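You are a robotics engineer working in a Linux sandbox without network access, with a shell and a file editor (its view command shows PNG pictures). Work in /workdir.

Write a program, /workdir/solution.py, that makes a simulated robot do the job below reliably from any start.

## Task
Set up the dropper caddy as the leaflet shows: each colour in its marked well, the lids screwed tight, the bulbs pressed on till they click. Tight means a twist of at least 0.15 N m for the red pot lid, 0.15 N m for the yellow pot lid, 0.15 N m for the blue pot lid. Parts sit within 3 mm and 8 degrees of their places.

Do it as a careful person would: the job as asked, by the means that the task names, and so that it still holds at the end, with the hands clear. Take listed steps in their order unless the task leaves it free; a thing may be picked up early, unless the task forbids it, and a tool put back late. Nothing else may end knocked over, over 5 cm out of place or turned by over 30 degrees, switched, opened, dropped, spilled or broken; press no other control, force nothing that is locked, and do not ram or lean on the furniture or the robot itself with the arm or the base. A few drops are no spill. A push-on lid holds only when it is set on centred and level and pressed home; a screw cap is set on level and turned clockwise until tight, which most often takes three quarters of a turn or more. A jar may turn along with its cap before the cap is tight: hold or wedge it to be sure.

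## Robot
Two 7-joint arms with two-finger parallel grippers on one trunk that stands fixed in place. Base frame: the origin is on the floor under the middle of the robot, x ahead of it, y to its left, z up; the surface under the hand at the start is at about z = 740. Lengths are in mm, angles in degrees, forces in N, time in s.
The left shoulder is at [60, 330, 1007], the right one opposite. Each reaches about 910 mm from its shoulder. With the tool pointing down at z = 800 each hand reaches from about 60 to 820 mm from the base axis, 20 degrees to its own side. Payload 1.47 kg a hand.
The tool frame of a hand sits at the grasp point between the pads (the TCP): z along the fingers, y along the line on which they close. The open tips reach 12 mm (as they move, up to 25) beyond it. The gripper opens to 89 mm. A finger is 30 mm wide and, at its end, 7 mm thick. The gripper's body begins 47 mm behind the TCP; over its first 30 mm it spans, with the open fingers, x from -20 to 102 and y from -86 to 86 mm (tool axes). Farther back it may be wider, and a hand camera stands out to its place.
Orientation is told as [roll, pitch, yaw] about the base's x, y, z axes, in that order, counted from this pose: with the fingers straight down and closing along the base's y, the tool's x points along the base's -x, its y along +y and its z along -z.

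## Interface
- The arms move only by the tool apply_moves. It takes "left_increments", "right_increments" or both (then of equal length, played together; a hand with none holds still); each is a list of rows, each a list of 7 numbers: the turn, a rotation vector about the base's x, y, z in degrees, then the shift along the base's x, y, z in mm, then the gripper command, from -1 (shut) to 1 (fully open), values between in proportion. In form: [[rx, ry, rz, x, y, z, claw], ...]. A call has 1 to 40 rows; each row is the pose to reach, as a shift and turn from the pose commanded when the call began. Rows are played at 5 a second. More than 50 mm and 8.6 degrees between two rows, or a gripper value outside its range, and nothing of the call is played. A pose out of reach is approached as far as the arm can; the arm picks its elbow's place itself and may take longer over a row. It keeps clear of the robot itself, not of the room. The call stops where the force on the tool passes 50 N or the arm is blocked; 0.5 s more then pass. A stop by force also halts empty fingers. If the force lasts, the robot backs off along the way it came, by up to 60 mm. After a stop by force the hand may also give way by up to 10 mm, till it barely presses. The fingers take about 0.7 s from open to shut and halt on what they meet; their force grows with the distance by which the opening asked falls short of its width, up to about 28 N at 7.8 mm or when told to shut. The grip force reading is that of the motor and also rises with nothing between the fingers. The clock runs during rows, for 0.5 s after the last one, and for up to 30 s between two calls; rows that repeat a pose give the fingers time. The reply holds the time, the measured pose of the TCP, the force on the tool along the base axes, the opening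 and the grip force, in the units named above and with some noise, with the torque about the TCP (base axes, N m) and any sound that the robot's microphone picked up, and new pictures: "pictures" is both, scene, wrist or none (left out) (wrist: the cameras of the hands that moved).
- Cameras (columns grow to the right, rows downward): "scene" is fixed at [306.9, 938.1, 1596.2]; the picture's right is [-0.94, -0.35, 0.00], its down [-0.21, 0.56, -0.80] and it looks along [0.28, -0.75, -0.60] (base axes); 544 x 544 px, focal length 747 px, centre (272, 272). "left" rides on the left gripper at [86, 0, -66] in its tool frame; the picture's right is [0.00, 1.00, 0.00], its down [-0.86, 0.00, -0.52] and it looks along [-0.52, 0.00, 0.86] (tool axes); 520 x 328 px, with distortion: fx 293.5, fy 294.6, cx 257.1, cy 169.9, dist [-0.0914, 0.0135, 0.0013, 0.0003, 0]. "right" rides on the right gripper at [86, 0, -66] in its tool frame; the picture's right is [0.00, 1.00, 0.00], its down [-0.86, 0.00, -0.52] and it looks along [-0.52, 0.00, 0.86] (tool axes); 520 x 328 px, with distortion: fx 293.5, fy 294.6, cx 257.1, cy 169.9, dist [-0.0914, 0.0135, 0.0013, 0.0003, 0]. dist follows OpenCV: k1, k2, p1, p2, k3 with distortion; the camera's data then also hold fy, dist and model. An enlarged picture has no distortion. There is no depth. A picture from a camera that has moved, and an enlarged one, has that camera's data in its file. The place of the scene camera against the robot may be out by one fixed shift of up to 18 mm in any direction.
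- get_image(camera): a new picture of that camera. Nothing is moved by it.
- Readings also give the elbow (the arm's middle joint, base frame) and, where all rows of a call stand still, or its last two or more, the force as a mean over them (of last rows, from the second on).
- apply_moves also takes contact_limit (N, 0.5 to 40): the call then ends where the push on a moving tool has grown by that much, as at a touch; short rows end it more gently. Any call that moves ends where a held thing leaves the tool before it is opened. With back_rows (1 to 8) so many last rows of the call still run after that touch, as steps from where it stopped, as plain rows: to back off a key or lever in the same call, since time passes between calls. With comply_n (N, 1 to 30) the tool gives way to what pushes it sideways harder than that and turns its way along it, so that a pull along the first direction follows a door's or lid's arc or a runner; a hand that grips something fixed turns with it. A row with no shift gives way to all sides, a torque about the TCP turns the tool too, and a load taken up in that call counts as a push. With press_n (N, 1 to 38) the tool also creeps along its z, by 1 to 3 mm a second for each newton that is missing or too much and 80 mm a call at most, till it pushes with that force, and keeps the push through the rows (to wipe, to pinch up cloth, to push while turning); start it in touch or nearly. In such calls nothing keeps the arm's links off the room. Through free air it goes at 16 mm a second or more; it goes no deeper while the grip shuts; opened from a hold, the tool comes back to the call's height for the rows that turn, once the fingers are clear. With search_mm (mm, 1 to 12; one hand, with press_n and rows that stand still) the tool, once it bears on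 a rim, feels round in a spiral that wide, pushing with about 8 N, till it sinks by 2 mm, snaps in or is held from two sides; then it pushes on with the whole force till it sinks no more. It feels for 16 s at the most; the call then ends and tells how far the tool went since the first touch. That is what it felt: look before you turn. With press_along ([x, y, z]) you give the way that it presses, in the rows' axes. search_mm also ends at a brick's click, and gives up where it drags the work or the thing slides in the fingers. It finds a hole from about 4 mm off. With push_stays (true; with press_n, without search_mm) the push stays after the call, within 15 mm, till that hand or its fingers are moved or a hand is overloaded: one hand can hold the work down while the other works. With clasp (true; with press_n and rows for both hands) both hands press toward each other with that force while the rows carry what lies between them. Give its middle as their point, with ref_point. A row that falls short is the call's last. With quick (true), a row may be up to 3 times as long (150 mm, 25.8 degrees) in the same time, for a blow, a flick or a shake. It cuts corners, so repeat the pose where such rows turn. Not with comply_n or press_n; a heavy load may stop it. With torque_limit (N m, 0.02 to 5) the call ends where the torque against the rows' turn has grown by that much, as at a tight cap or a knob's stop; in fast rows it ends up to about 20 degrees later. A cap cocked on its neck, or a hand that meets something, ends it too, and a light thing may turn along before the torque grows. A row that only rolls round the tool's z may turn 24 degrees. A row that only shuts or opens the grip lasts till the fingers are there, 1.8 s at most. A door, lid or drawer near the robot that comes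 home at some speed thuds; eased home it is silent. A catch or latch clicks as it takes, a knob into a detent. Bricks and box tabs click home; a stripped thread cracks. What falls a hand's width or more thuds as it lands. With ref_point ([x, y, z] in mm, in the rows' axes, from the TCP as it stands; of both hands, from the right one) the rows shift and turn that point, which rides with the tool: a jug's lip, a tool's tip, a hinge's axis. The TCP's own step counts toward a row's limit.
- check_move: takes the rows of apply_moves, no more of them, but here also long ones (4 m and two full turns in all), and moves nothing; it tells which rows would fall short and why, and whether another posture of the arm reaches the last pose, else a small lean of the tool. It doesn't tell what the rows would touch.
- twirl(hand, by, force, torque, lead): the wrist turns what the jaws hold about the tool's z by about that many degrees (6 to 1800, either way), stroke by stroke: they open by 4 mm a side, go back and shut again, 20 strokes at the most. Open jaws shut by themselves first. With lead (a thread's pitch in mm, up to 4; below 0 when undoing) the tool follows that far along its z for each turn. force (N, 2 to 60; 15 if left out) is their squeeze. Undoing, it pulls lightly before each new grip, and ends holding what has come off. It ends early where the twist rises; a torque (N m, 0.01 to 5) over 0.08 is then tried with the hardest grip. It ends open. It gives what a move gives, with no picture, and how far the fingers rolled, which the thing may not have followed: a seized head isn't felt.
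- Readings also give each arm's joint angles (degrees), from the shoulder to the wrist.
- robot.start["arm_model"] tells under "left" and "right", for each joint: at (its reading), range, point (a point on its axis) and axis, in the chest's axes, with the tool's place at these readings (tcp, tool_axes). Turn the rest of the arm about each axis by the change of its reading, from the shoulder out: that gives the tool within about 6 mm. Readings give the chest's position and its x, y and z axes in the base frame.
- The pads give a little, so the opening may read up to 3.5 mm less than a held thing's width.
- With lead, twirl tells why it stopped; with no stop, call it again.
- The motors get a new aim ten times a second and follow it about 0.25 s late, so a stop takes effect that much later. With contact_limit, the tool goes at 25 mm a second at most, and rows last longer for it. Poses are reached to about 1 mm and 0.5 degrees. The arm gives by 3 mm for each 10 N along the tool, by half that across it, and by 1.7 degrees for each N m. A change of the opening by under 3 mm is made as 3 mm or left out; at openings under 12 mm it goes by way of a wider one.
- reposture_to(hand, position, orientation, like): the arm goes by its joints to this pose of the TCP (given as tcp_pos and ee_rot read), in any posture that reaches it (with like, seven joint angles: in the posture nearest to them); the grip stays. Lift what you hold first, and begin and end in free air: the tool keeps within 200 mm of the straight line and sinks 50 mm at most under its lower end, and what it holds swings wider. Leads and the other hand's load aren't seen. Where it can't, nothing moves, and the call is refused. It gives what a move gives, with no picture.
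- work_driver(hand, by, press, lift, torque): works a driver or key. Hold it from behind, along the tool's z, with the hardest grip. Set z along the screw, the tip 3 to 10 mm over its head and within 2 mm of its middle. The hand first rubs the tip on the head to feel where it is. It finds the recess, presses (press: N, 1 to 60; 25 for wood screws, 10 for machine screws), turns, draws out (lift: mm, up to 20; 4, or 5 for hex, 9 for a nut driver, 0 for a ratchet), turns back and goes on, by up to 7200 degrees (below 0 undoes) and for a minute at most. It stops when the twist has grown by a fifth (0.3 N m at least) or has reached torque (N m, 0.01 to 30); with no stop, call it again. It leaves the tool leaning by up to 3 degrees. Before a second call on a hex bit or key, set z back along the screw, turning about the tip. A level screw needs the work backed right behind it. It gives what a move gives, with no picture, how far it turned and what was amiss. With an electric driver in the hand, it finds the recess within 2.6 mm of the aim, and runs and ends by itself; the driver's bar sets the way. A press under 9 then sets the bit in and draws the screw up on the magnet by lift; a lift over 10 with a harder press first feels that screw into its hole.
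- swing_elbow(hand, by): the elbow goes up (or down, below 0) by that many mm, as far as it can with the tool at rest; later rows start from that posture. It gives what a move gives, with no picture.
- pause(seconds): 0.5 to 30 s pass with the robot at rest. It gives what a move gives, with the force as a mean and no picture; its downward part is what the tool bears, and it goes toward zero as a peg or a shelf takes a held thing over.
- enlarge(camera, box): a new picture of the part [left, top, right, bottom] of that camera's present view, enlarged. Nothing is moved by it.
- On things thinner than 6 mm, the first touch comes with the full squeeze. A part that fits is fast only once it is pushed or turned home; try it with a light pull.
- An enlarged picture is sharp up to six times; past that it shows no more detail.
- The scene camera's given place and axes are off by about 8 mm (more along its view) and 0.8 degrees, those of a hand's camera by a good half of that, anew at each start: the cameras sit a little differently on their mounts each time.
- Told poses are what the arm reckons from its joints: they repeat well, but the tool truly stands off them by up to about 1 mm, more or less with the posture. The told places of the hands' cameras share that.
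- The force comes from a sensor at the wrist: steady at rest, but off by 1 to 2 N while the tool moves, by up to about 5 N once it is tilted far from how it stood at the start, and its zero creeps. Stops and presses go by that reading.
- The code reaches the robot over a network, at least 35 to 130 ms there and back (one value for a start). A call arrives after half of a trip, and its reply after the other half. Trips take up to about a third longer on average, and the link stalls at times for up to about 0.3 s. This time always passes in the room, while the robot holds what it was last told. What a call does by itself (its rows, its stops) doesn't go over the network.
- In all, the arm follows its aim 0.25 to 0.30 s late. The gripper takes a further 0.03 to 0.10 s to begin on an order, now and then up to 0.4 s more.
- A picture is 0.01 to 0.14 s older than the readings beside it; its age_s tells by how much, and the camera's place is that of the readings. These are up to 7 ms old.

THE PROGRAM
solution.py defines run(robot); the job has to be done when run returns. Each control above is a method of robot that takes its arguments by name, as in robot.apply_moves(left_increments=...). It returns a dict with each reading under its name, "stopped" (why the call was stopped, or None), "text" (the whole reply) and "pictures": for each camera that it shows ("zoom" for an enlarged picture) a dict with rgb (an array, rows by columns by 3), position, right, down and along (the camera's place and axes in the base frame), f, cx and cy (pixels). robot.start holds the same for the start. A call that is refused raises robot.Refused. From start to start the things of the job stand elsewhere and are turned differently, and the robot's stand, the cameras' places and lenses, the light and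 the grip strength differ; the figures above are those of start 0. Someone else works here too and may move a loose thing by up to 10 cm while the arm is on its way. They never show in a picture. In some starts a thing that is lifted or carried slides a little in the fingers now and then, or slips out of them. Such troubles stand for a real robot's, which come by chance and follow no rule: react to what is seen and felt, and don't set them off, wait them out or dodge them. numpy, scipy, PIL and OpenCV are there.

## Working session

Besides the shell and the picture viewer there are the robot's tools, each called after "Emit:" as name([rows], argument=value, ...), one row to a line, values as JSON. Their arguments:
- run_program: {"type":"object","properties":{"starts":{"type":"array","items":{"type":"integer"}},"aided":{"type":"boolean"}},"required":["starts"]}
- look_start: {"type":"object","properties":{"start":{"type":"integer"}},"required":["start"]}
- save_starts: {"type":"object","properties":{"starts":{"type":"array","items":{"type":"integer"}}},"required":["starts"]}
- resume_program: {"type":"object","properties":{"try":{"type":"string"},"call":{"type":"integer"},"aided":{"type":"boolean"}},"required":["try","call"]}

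Start 0 reads:
t: 0.0
left_tcp_pos: [427.4, 178.0, 1055.2]
left_ee_rot: [-0.1, -0.1, 0.0]
left_force: [0.0, 0.0, 0.0]
left_ft_torque: [0.0, 0.0, 0.0]
left_gripper_width: 88.8
left_grasp_force: 0.0
left_joint angles: [39.3, -16.5, -14.5, 118.8, -4.2, 77.2, -153.7]
left_elbow: [42.0, 361.9, 1302.1]
right_tcp_pos: [444.5, -232.6, 1097.1]
right_ee_rot: [0.0, 0.0, 0.1]
right_force: [0.0, 0.0, 0.0]
right_ft_torque: [0.0, 0.0, 0.0]
right_gripper_width: 88.8
right_grasp_force: 0.1
right_joint angles: [98.3, -42.3, -56.4, 109.2, -34.3, 96.2, -134.0]
right_elbow: [129.0, -497.1, 1243.0]
chest position: [-0.1, -0.0, 1007.0]
chest axes: [[1.0, 0.0004, 0.0], [-0.0004, 1.0, 0.0], [0.0, 0.0, 1.0]]
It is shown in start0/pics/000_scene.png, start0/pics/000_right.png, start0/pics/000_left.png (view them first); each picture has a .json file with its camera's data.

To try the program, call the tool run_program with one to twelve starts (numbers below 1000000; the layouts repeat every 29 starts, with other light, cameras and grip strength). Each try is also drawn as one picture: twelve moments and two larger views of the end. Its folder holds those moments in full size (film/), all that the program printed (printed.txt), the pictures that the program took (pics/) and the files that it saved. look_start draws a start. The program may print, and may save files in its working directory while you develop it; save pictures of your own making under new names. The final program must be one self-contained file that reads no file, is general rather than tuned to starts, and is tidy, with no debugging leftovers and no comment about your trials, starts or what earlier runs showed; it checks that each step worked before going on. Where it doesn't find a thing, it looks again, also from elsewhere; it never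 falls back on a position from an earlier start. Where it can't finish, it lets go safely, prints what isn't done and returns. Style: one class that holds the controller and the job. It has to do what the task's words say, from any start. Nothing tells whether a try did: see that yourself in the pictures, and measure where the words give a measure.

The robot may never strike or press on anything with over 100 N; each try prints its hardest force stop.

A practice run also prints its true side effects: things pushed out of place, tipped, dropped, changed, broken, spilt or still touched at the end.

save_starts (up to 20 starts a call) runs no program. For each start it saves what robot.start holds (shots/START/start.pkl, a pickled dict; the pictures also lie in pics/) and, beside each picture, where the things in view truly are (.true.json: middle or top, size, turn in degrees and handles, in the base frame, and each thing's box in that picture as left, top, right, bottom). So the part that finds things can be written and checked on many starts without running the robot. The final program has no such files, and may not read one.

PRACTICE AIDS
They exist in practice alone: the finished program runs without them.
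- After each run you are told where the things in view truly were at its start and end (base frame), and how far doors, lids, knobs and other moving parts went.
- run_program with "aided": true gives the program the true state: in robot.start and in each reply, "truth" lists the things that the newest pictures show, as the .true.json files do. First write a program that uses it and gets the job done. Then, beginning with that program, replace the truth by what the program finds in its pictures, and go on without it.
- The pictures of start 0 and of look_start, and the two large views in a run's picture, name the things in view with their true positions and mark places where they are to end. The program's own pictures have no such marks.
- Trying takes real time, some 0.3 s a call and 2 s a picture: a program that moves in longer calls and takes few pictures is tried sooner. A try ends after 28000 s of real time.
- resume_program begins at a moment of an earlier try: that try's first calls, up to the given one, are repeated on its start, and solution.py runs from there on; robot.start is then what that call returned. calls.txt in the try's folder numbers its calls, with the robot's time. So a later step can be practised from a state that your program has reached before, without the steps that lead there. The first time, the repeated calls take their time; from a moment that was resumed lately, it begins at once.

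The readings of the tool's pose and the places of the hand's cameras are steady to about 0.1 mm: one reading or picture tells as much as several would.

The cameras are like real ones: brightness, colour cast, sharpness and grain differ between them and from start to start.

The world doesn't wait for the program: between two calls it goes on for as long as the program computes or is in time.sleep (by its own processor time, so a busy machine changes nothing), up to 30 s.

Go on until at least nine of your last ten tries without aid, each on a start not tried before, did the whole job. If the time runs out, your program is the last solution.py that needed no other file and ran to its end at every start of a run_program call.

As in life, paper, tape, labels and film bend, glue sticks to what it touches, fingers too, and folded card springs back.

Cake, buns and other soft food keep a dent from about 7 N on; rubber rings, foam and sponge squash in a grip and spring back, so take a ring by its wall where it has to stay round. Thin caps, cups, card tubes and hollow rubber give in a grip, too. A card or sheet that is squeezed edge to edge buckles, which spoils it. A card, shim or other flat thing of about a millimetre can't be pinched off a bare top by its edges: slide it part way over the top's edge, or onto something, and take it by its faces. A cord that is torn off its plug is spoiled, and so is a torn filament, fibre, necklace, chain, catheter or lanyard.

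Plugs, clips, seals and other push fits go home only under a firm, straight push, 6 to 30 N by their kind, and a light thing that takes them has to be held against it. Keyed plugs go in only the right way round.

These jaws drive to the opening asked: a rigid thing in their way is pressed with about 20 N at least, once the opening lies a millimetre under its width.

```bash
cd /workdir; ls -laR . | head -50; cat start0/pics/*.json; nproc; free -g; python3 -c "import cv2, scipy, numpy; print(cv2.__version__, scipy.__version__, numpy.__version__)"
```

```text
.:
total 16
drwxr-xr-x  4 agent agent 4096 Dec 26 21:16 .
drwxr-xr-x 22 root  root  4096 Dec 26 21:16 ..
drwxr-xr-x  2 agent agent 4096 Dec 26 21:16 pics
drwxr-xr-x  3 agent agent 4096 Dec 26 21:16 start0

./pics:
total 8
drwxr-xr-x 2 agent agent 4096 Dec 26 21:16 .
drwxr-xr-x 4 agent agent 4096 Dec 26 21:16 ..

./start0:
total 12
drwxr-xr-x 3 agent agent 4096 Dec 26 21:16 .
drwxr-xr-x 4 agent agent 4096 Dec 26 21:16 ..
drwxr-xr-x 2 agent agent 4096 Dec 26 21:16 pics

./start0/pics:
total 900
drwxr-xr-x 2 agent agent   4096 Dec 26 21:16 .
drwxr-xr-x 3 agent agent   4096 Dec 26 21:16 ..
-rw-r--r-- 1 agent agent    272 Jan  1  1970 000_left.json
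-rw-r--r-- 1 agent agent 217301 Jan  1  1970 000_left.png
-rw-r--r-- 1 agent agent    272 Jan  1  1970 000_right.json
-rw-r--r-- 1 agent agent 206026 Jan  1  1970 000_right.png
-rw-r--r-- 1 agent agent    196 Jan  1  1970 000_scene.json
-rw-r--r-- 1 agent agent 467631 Jan  1  1970 000_scene.png
{"position": [339.9, 178.2, 1121.6], "right": [-0.0008, 1.0, -0.0004], "down": [0.8555, 0.0009, 0.5178], "along": [0.5178, 0.0001, -0.8555], "f": 293.5, "cx": 257.1, "cy": 169.9, "fy": 294.6, "dist": [-0.0914, 0.0135, 0.0013, 0.0003, 0], "model": "radial", "age_s": 0.042}{"position": [358.4, -231.5, 1162.6], "right": [-0.0014, 1.0, 0.0009], "down": [0.8559, 0.0008, 0.5171], "along": [0.5171, 0.0014, -0.8559], "f": 293.5, "cx": 257.1, "cy": 169.9, "fy": 294.6, "dist": [-0.0914, 0.0135, 0.0013, 0.0003, 0], "model": "radial", "age_s": 0.025}{"position": [306.9, 938.1, 1596.2], "right": [-0.9381, -0.3464, 0.0], "down": [-0.207, 0.5606, -0.8018], "along": [0.2777, -0.7522, -0.5976], "f": 747.3, "cx": 272.0, "cy": 272.0, "age_s": 0.035}2
               total        used        free      shared  buff/cache   available
Mem:               3           0           3           0           0           3
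Swap:              0           0           0
4.12.0 1.16.1 2.3.5
```

View /workdir/start0/pics/000_scene.png

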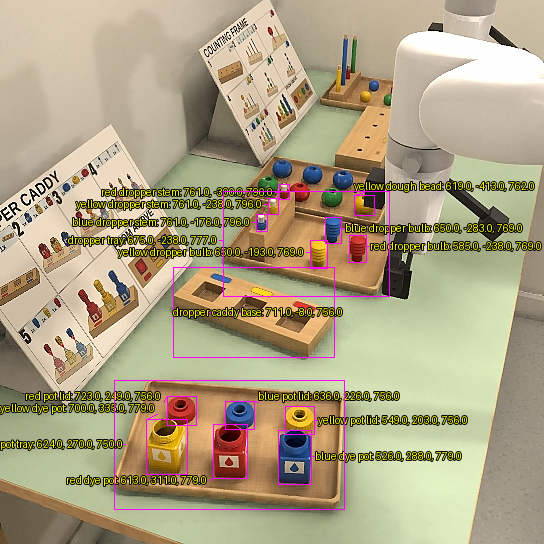

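View /workdir/start0/pics/000_right.png

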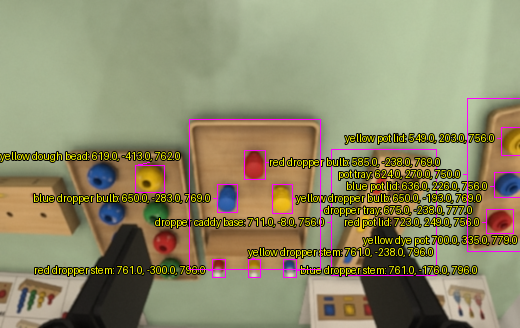

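View /workdir/start0/pics/000_left.png

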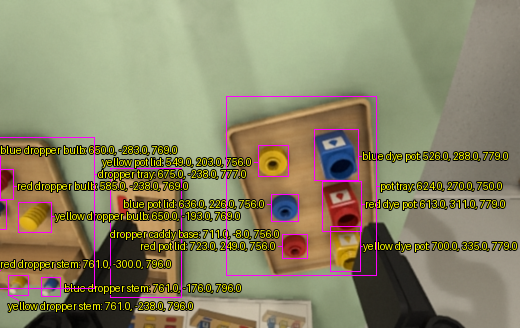

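Emit:
save_starts(starts=[0,1,2,3,4,5,6,7,8,9,10,11,12,13,14,15,16,17,18,19])

```text
shots/0: start.pkl, pics/000_scene.true.json, pics/000_right.true.json, pics/000_left.true.json
shots/1: start.pkl, pics/000_scene.true.json, pics/000_right.true.json, pics/000_left.true.json
shots/2: start.pkl, pics/000_scene.true.json, pics/000_right.true.json, pics/000_left.true.json
shots/3: start.pkl, pics/000_scene.true.json, pics/000_right.true.json, pics/000_left.true.json
shots/4: start.pkl, pics/000_scene.true.json, pics/000_right.true.json, pics/000_left.true.json
shots/5: start.pkl, pics/000_scene.true.json, pics/000_right.true.json, pics/000_left.true.json
shots/6: start.pkl, pics/000_scene.true.json, pics/000_right.true.json, pics/000_left.true.json
shots/7: start.pkl, pics/000_scene.true.json, pics/000_right.true.json, pics/000_left.true.json
shots/8: start.pkl, pics/000_scene.true.json, pics/000_right.true.json, pics/000_left.true.json
shots/9: start.pkl, pics/000_scene.true.json, pics/000_right.true.json, pics/000_left.true.json
shots/10: start.pkl, pics/000_scene.true.json, pics/000_right.true.json, pics/000_left.true.json
shots/11: start.pkl, pics/000_scene.true.json, pics/000_right.true.json, pics/000_left.true.json
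shots/12: start.pkl, pics/000_scene.true.json, pics/000_right.true.json, pics/000_left.true.json
shots/13: start.pkl, pics/000_scene.true.json, pics/000_right.true.json, pics/000_left.true.json
shots/14: start.pkl, pics/000_scene.true.json, pics/000_right.true.json, pics/000_left.true.json
shots/15: start.pkl, pics/000_scene.true.json, pics/000_right.true.json, pics/000_left.true.json
shots/16: start.pkl, pics/000_scene.true.json, pics/000_right.true.json, pics/000_left.true.json
shots/17: start.pkl, pics/000_scene.true.json, pics/000_right.true.json, pics/000_left.true.json
shots/18: start.pkl, pics/000_scene.true.json, pics/000_right.true.json, pics/000_left.true.json
shots/19: start.pkl, pics/000_scene.true.json, pics/000_right.true.json, pics/000_left.true.json
```

```bash
cd /workdir; cat > solution.py <<'EOF'
import numpy as np
from PIL import Image
def run(robot):
    print(robot.start.keys())
    for k,v in robot.start.items():
        if k not in('pictures',): print(k, v)
    for box in ([0,120,190,310],[0,220,190,410],[170,250,340,370],[110,370,350,520],[230,160,400,300]):
        r = robot.enlarge(camera='scene', box=box)
        print(r['text'])
EOF
```

```text
(no output)
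```

Emit:
run_program(starts=[0], aided=true)

```text
start 0: the program ran to its end; ended at 0 s after 5 calls; force stops 0; side effects: none; picture: runs/002_start0/film.png
truly, at the start (base frame, mm): dropper caddy base middle [711.0, -8.0, 756.0], turned -8.0 degrees; red dye pot middle [613.0, 311.0, 779.0], turned -71.0 degrees; red dropper stem middle [761.0, -300.0, 796.0], turned -90.0 degrees; yellow dye pot middle [700.0, 335.0, 779.0], turned -81.0 degrees; yellow dropper stem middle [761.0, -238.0, 796.0], turned -90.0 degrees; blue dye pot middle [526.0, 288.0, 779.0], turned -72.0 degrees; blue dropper stem middle [761.0, -176.0, 796.0], turned -90.0 degrees; red pot lid middle [723.0, 249.0, 756.0], turned -75.0 degrees; red dropper bulb middle [585.0, -238.0, 769.0], turned -90.0 degrees; yellow pot lid middle [549.0, 203.0, 756.0], turned -75.0 degrees; yellow dropper bulb middle [650.0, -193.0, 769.0], turned -90.0 degrees; blue pot lid middle [636.0, 226.0, 756.0], turned -75.0 degrees; blue dropper bulb middle [650.0, -283.0, 769.0], turned -90.0 degrees; pot tray middle [624.0, 270.0, 750.0], turned -75.0 degrees; yellow dough bead middle [619.0, -413.0, 762.0], turned -82.0 degrees; dropper tray middle [675.0, -238.0, 777.0], turned -90.0 degrees
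truly, at the end (base frame, mm): dropper caddy base middle [711.0, -8.0, 756.0], turned -8.0 degrees; red dye pot middle [613.0, 311.0, 779.0], turned -71.0 degrees; red dropper stem middle [761.0, -300.0, 796.0], turned -90.0 degrees; yellow dye pot middle [700.0, 335.0, 779.0], turned -81.0 degrees; yellow dropper stem middle [761.0, -238.0, 796.0], turned -90.0 degrees; blue dye pot middle [526.0, 288.0, 779.0], turned -72.0 degrees; blue dropper stem middle [761.0, -176.0, 796.0], turned -90.0 degrees; red pot lid middle [723.0, 249.0, 756.0], turned -75.0 degrees; red dropper bulb middle [585.0, -238.0, 769.0], turned -90.0 degrees; yellow pot lid middle [549.0, 203.0, 756.0], turned -75.0 degrees; yellow dropper bulb middle [650.0, -193.0, 769.0], turned -90.0 degrees; blue pot lid middle [636.0, 226.0, 756.0], turned -75.0 degrees; blue dropper bulb middle [650.0, -283.0, 769.0], turned -90.0 degrees; pot tray middle [624.0, 270.0, 750.0], turned -75.0 degrees; yellow dough bead middle [619.0, -413.0, 762.0], turned -82.0 degrees; dropper tray middle [675.0, -238.0, 777.0], turned -90.0 degrees
1.0, 31.0, 49.0], 'yaw': -90.0, 'tilt': 0, 'foot_top_z': [745.0, 794.0]}, {'name': 'blue pot lid', 'centre': [636.0, 226.0, 756.0], 'size': [44.0, 44.0, 22.0], 'yaw': -75.0, 'tilt': 0, 'foot_top_z': [745.0, 767.0]}, {'name': 'blue dropper bulb', 'centre': [650.0, -283.0, 769.0], 'size': [31.0, 31.0, 49.0], 'yaw': -90.0, 'tilt': 0, 'foot_top_z': [745.0, 794.0]}, {'name': 'pot tray', 'centre': [624.0, 270.0, 750.0], 'size': [200.0, 310.0, 20.0], 'yaw': -75.0, 'tilt': 0, 'foot_top_z': [740.0, 760.0]}, {'name': 'yellow dough bead', 'centre': [619.0, -413.0, 762.0], 'size': [45.0, 45.0, 34.0], 'yaw': -82.0, 'tilt': 0, 'foot_top_z': [745.0, 779.0]}, {'name': 'dropper tray', 'centre':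 [675.0, -238.0, 777.0], 'size': [200.0, 310.0, 75.0], 'yaw': -90.0, 'tilt': 0, 'foot_top_z': [740.0, 815.0]}]
arm_model {'left': {'at': [39.28, -16.5, -14.52, 118.78, -4.16, 77.17, -153.74], 'range': [[-175.0, 175.0], [-116.0, 118.0], [-175.0, 175.0], [-3.0, 181.0], [-175.0, 175.0], [-95.0, 178.0], [-175.0, 175.0]], 'point': [[60.0, 330.0, 0.0], [60.0, 330.0, 0.0], [-4.4, 382.7, 280.9], [41.7, 362.0, 295.4], [359.0, 211.8, 295.1], [359.0, 211.8, 295.1], [427.3, 178.0, 198.2]], 'axis': [[0.0, 0.0, -1.0], [0.6331, 0.774, 0.0], [0.2198, -0.1798, -0.9588], [0.4268, 0.9016, -0.0712], [-0.8747, 0.4315, 0.2208], [0.4423, 0.8969, -0.0005], [-0.0009, 0.0011, 1.0]], 'slides': [False, False, False, False, False, False, False], 'tcp': [427.4, 177.9, 48.4], 'tool_axes': [[-1.0, -0.0002, -0.0009], [-0.0002, 1.0, -0.0011], [0.0009, -0.0011, -1.0]]}, 'right': {'at': [98.34, -42.25, -56.42, 109.23, -34.29, 96.16, -134.01], 'range': [[-175.0, 175.0], [-116.0, 118.0], [-175.0, 175.0], [-3.0, 181.0], [-175.0, 175.0], [-95.0, 178.0], [-175.0, 175.0]], 'point': [[60.0, -330.0, 0.0], [60.0, -330.0, 0.0], [88.6, -524.9, 216.9], [128.7, -497.3, 236.4], [391.8, -287.5, 336.8], [391.8, -287.5, 336.8], [444.5, -232.8, 239.8]], 'axis': [[0.0, 0.0, 1.0], [-0.9894, -0.145, 0.0], [0.0975, -0.6653, 0.7402], [-0.6367, 0.5299, 0.5602], [0.6902, 0.7156, 0.1074], [-0.7198, 0.6942, 0.0001], [-0.0001, 0.0001, -1.0]], 'slides': [False, False, False, False, False, False, False], 'tcp': [444.5, -232.7, 90.1], 'tool_axes': [[-1.0, -0.0008, 0.0001], [-0.0008, 1.0, 0.0001], [-0.0001, 0.0001, -1.0]]}}
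2.86 times; it has an f, cx and cy of its own
2.86 times; it has an f, cx and cy of its own
3.20 times; it has an f, cx and cy of its own
2.27 times; it has an f, cx and cy of its own
3.20 times; it has an f, cx and cy of its own
```

```bash
cd /workdir; ls runs/002_start0 runs/002_start0/pics; cat runs/002_start0/printed.txt | cut -c1-1500 | head -30; cat shots/0/pics/000_scene.true.json; ls shots/0/pics
```

```text
runs/002_start0:
calls.txt
film
film.png
pics
printed.txt
solution.py

runs/002_start0/pics:
000_left.json
000_left.png
000_right.json
000_right.png
000_scene.json
000_scene.png
001_zoom.json
001_zoom.png
002_zoom.json
002_zoom.png
003_zoom.json
003_zoom.png
004_zoom.json
004_zoom.png
005_zoom.json
005_zoom.png
dict_keys(['stopped', 'text', 't', 'left_tcp_pos', 'left_ee_rot', 'left_force', 'left_ft_torque', 'left_gripper_width', 'left_grasp_force', 'left_joint angles', 'left_elbow', 'right_tcp_pos', 'right_ee_rot', 'right_force', 'right_ft_torque', 'right_gripper_width', 'right_grasp_force', 'right_joint angles', 'right_elbow', 'chest position', 'chest axes', 'truth', 'pictures', 'arm_model'])
stopped None
text t: 0.0
left_tcp_pos: [427.4, 178.0, 1055.2]
left_ee_rot: [-0.1, -0.1, 0.0]
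left_force: [0.0, 0.0, 0.0]
left_ft_torque: [0.0, 0.0, 0.0]
left_gripper_width: 88.8
left_grasp_force: 0.0
left_joint angles: [39.3, -16.5, -14.5, 118.8, -4.2, 77.2, -153.7]
left_elbow: [42.0, 361.9, 1302.1]
right_tcp_pos: [444.5, -232.6, 1097.1]
right_ee_rot: [0.0, 0.0, 0.1]
right_force: [0.0, 0.0, 0.0]
right_ft_torque: [0.0, 0.0, 0.0]
right_gripper_width: 88.8
right_grasp_force: 0.1
right_joint angles: [98.3, -42.3, -56.4, 109.2, -34.3, 96.2, -134.0]
right_elbow: [129.0, -497.1, 1243.0]
chest position: [-0.1, -0.0, 1007.0]
chest axes: [[1.0, 0.0004, 0.0], [-0.0004, 1.0, 0.0], [0.0, 0.0, 1.0]]
t 0.0
left_tcp_pos [427.4, 178.0, 1055.2]
left_ee_rot [-0.1, -0.1, 0.0]
left_force [0.0, 0.0, 0.0]
left_ft_torque [0.0, 0.0, 0.0]
left_gripper_width 88.8
left_grasp_force 0.0
left_joint angles [39.3, -16.5, -14.5, 118.8, -4.2, 77.2, -153.7]
left_elbow [42.0, 361.9, 1302.1]
{"time_s": 0.0, "things": [{"name": "dropper caddy base", "centre": [711.0, -8.0, 756.0], "size": [270.0, 100.0, 32.0], "yaw": -8.0, "tilt": 0, "foot_top_z": [740.0, 772.0], "box": [173, 267, 334, 357]}, {"name": "red dye pot", "centre": [613.0, 311.0, 779.0], "size": [44.0, 44.0, 68.0], "yaw": -71.0, "tilt": 0, "foot_top_z": [745.0, 813.0], "box": [213, 424, 247, 478]}, {"name": "red dropper stem", "centre": [761.0, -300.0, 796.0], "size": [21.0, 21.0, 93.0], "yaw": -90.0, "tilt": 0, "foot_top_z": [749.0, 842.0], "box": [279, 184, 289, 199]}, {"name": "yellow dye pot", "centre": [700.0, 335.0, 779.0], "size": [44.0, 44.0, 68.0], "yaw": -81.0, "tilt": 0, "foot_top_z": [745.0, 813.0], "box": [146, 419, 187, 474]}, {"name": "yellow dropper stem", "centre": [761.0, -238.0, 796.0], "size": [21.0, 21.0, 93.0], "yaw": -90.0, "tilt": 0, "foot_top_z": [749.0, 842.0], "box": [268, 198, 278, 214]}, {"name": "blue dye pot",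 "centre": [526.0, 288.0, 779.0], "size": [44.0, 44.0, 68.0], "yaw": -72.0, "tilt": 0, "foot_top_z": [745.0, 813.0], "box": [278, 430, 311, 484]}, {"name": "blue dropper stem", "centre": [761.0, -176.0, 796.0], "size": [21.0, 21.0, 93.0], "yaw": -90.0, "tilt": 0, "foot_top_z": [749.0, 842.0], "box": [256, 214, 267, 231]}, {"name": "red pot lid", "centre": [723.0, 249.0, 756.0], "size": [44.0, 44.0, 22.0], "yaw": -75.0, "tilt": 0, "foot_top_z": [745.0, 767.0], "box": [167, 396, 196, 425]}, {"name": "red dropper bulb", "centre": [585.0, -238.0, 769.0], "size": [31.0, 31.0, 49.0], "yaw": -90.0, "tilt": 0, "foot_top_z": [745.0, 794.0], "box": [349, 235, 366, 262]}, {"name": "yellow pot lid", "centre": [549.0, 203.0, 756.0], "size": [44.0, 44.0, 22.0], "yaw": -75.0, "tilt": 0, "foot_top_z": [745.0, 767.0], "box": [285, 406, 314, 434]}, {"name": "yellow dropper bulb", "centre": [650.0, -193.0, 769.0], "size": [31.0, 31.0, 49.0], "yaw": -90.0, "tilt": 0, "foot_top_z": [745.0, 794.0], "box": [310, 240, 327, 268]}, {"name": "blue pot lid", "centre": [636.0, 226.0, 756.0], "size": [44.0, 44.0, 22.0], "yaw": -75.0, "tilt": 0, "foot_top_z": [745.0, 767.0], "box": [225, 401, 254, 429]}, {"name": "blue dropper bulb", "centre": [650.0, -283.0, 769.0], "size": [31.0, 31.0, 49.0], "yaw": -90.0, "tilt": 0, "foot_top_z": [745.0, 794.0], "box": [325, 217, 341, 243]}, {"name": "pot tray", "centre": [624.0, 270.0, 750.0], "size": [200.0, 310.0, 20.0], "yaw": -75.0, "tilt": 0, "foot_top_z": [740.0, 760.0], "box": [114, 380, 344, 509]}, {"name": "yellow dough bead", "centre": [619.0, -413.0, 762.0], "size": [45.0, 45.0, 34.0], "yaw": -82.0, "tilt": 0, "foot_top_z": [745.0, 779.0], "box": [354, 195, 374, 215]}, {"name": "dropper tray", "centre": [675.0, -238.0, 777.0], "size": [200.0, 310.0, 75.0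], "yaw": -90.0, "tilt": 0, "foot_top_z": [740.0, 815.0], "box": [223, 191, 389, 296]}]}000_left.json
000_left.png
000_left.true.json
000_right.json
000_right.png
000_right.true.json
000_scene.json
000_scene.png
000_scene.true.json
```

View /workdir/runs/002_start0/pics/001_zoom.png

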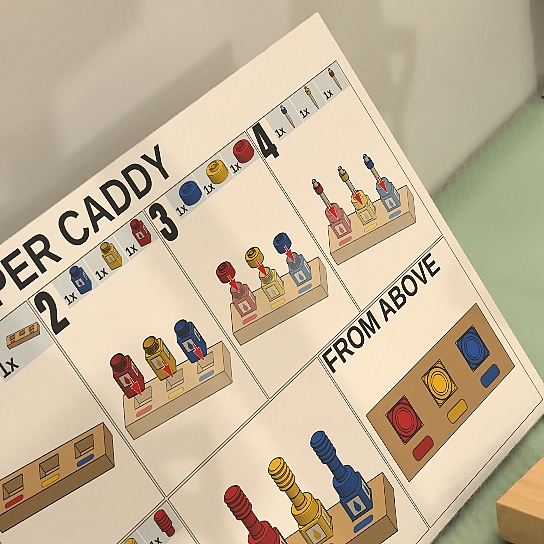

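View /workdir/runs/002_start0/pics/003_zoom.png

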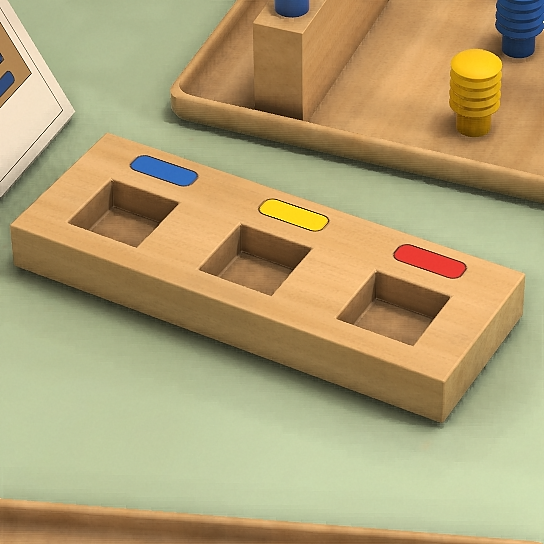

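View /workdir/runs/002_start0/pics/004_zoom.png

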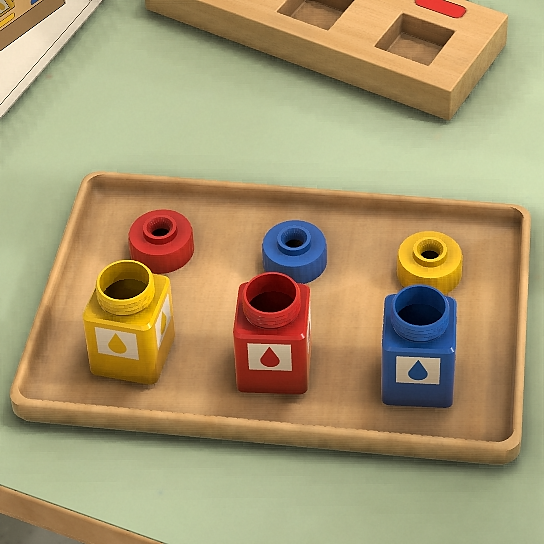

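View /workdir/runs/002_start0/pics/005_zoom.png

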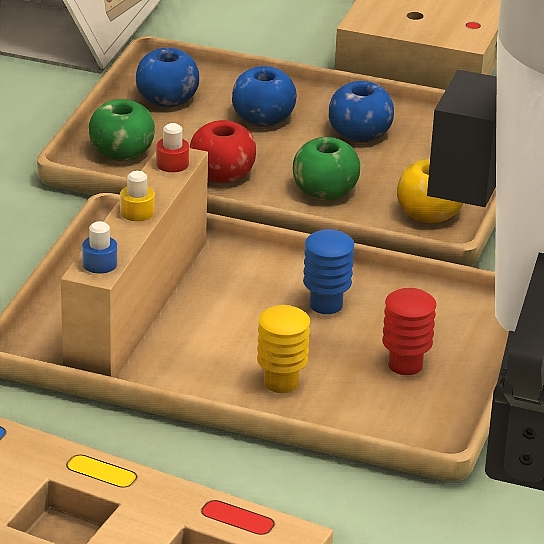

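```bash
cd /workdir; cat > tab.py <<'EOF'
import json,sys,pickle,glob
for s in sorted(int(p.split('/')[-1]) for p in glob.glob('shots/*')):
    th={}
    for c in ('scene','left','right'):
        for t in json.load(open(f'shots/{s}/pics/000_{c}.true.json'))['things']:
            th[t['name']]=t
    st=pickle.load(open(f'shots/{s}/start.pkl','rb'))
    def f(n):
        t=th.get(n)
        return '-' if t is None else f"{t['centre']} {t['size']} y{t['yaw']}".replace('.0','')
    print(s, 'base',f('dropper caddy base'),'| ptray',f('pot tray'),'| dtray',f('dropper tray'), '| chest',st['chest position'], st['pictures']['scene']['position'], len(th))
EOF
python3 tab.py
```

```text
0 base [711, -8, 756] [270, 100, 32] y-8 | ptray [624, 270, 750] [200, 310, 20] y-75 | dtray [675, -238, 777] [200, 310, 75] y-90 | chest [-0.1, -0.0, 1007.0] [ 306.9  938.1 1596.2] 16
1 base [589, 36, 756] [270, 100, 32] y-18 | ptray [581, 313, 750] [200, 310, 20] y-92 | dtray [644, -213, 777] [200, 310, 75] y-100 | chest [-0.2, -0.0, 1006.8] [ 373.   635.3 1508.2] 16
2 base [608, 89, 756] [270, 100, 32] y176 | ptray [541, 303, 750] [200, 310, 20] y-105 | dtray [577, -180, 777] [200, 310, 75] y-88 | chest [-0.0, 0.2, 1007.2] [ 244.8 -607.8 1341.1] 16
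3 base [494, 102, 756] [270, 100, 32] y-159 | ptray [611, 334, 750] [200, 310, 20] y-94 | dtray [530, -114, 777] [200, 310, 75] y-89 | chest [0.0, -0.1, 1007.1] [ 352.9  637.2 1487.5] 16
4 base [569, -73, 756] [270, 100, 32] y153 | ptray [616, 191, 750] [200, 310, 20] y-92 | dtray - | chest [0.1, 0.0, 1007.1] [ 271.7 -682.  1688.2] 16
5 base [655, -62, 756] [270, 100, 32] y29 | ptray - | dtray [556, -313, 777] [200, 310, 75] y-95 | chest [0.0, -0.0, 1007.1] [ 345.5 -689.2 1865.4] 16
6 base [627, -46, 756] [270, 100, 32] y7 | ptray [667, 254, 750] [200, 310, 20] y-97 | dtray [652, -277, 777] [200, 310, 75] y-92 | chest [-0.1, -0.2, 1007.1] [ 326.9 -671.2 1328.9] 16
7 base [609, -23, 756] [270, 100, 32] y43 | ptray [655, 271, 750] [200, 310, 20] y-91 | dtray - | chest [0.1, -0.2, 1007.1] [ 300.7 -815.9 1562.4] 16
8 base [588, 138, 756] [270, 100, 32] y3 | ptray [665, 334, 750] [200, 310, 20] y-95 | dtray [587, -122, 777] [200, 310, 75] y-85 | chest [-0.1, 0.2, 1007.0] [ 463.8 -490.3 1409.9] 16
9 base [568, 51, 756] [270, 100, 32] y56 | ptray [628, 305, 750] [200, 310, 20] y-90 | dtray - | chest [0.0, 0.1, 1007.1] [ 173.6 -555.8 1677.7] 16
10 base [605, 95, 756] [270, 100, 32] y160 | ptray - | dtray [613, -176, 777] [200, 310, 75] y-88 | chest [-0.1, -0.1, 1007.0] [  26.2  925.3 1855.9] 15
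11 base [597, -53, 756] [270, 100, 32] y-179 | ptray [557, 151, 750] [200, 310, 20] y-99 | dtray [594, -268, 777] [200, 310, 75] y-98 | chest [-0.0, -0.0, 1006.9] [ 387.5 -541.5 1554.7] 16
12 base [583, 120, 756] [270, 100, 32] y-145 | ptray [553, 400, 750] [200, 310, 20] y-90 | dtray [626, -124, 777] [200, 310, 75] y-90 | chest [-0.2, -0.1, 1007.0] [  57.2 -433.3 1860.2] 16
13 base [586, 175, 756] [270, 100, 32] y-3 | ptray - | dtray - | chest [0.1, 0.0, 1006.8] [ 172.3 -558.9 1627.2] 15
14 base [669, 15, 756] [270, 100, 32] y-6 | ptray - | dtray [668, -257, 777] [200, 310, 75] y-102 | chest [-0.2, -0.1, 1007.0] [ 357.2  678.2 1684.6] 14
15 base [624, 109, 756] [270, 100, 32] y35 | ptray [615, 374, 750] [200, 310, 20] y-91 | dtray - | chest [-0.1, -0.1, 1007.1] [ 195.4 -542.3 1683.7] 16
16 base [447, 150, 756] [270, 100, 32] y-130 | ptray [568, 430, 750] [200, 310, 20] y-90 | dtray [619, -108, 777] [200, 310, 75] y-90 | chest [0.0, 0.1, 1006.8] [-240.4  902.5 1493.8] 16
17 base [689, 108, 756] [270, 100, 32] y159 | ptray [673, 345, 750] [200, 310, 20] y-89 | dtray [627, -153, 777] [200, 310, 75] y-93 | chest [0.0, -0.1, 1007.0] [ 433.4 -448.6 1494.8] 16
18 base [623, -14, 756] [270, 100, 32] y-100 | ptray [526, 263, 750] [200, 310, 20] y-87 | dtray [628, -275, 777] [200, 310, 75] y-90 | chest [-0.0, 0.0, 1007.2] [ -68.3 -850.2 2165.6] 16
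19 base [549, 18, 756] [270, 100, 32] y167 | ptray [596, 257, 750] [200, 310, 20] y-95 | dtray - | chest [-0.1, 0.1, 1007.0] [ 267.3 -659.8 1702.6] 16
```

```bash
cd /workdir; mkdir -p v; cat > mont.py <<'EOF'
import sys
from PIL import Image, ImageDraw
def mont(files,cols,out,scale=1.0,labels=None):
    ims=[Image.open(f).convert('RGB') for f in files]
    w=max(i.width for i in ims);h=max(i.height for i in ims)
    w=int(w*scale);h=int(h*scale)
    rows=(len(ims)+cols-1)//cols
    M=Image.new('RGB',(w*cols,h*rows))
    for k,i in enumerate(ims):
        i=i.resize((int(i.width*scale),int(i.height*scale)),Image.LANCZOS)
        ImageDraw.Draw(i).text((3,3),labels[k] if labels else files[k][-34:],fill=(255,0,255))
        M.paste(i,((k%cols)*w,(k//cols)*h))
    M.save(out)
if __name__=='__main__':
    mont(sys.argv[4:],int(sys.argv[2]),sys.argv[1],float(sys.argv[3]))
EOF
python3 mont.py v/a.png 3 1 shots/{1,2,3,4,5,6,7,8,9}/pics/000_scene.png; python3 mont.py v/b.png 3 1 shots/{10,11,12,13,14,15,16,17,18}/pics/000_scene.png
```

```text
(no output)
```

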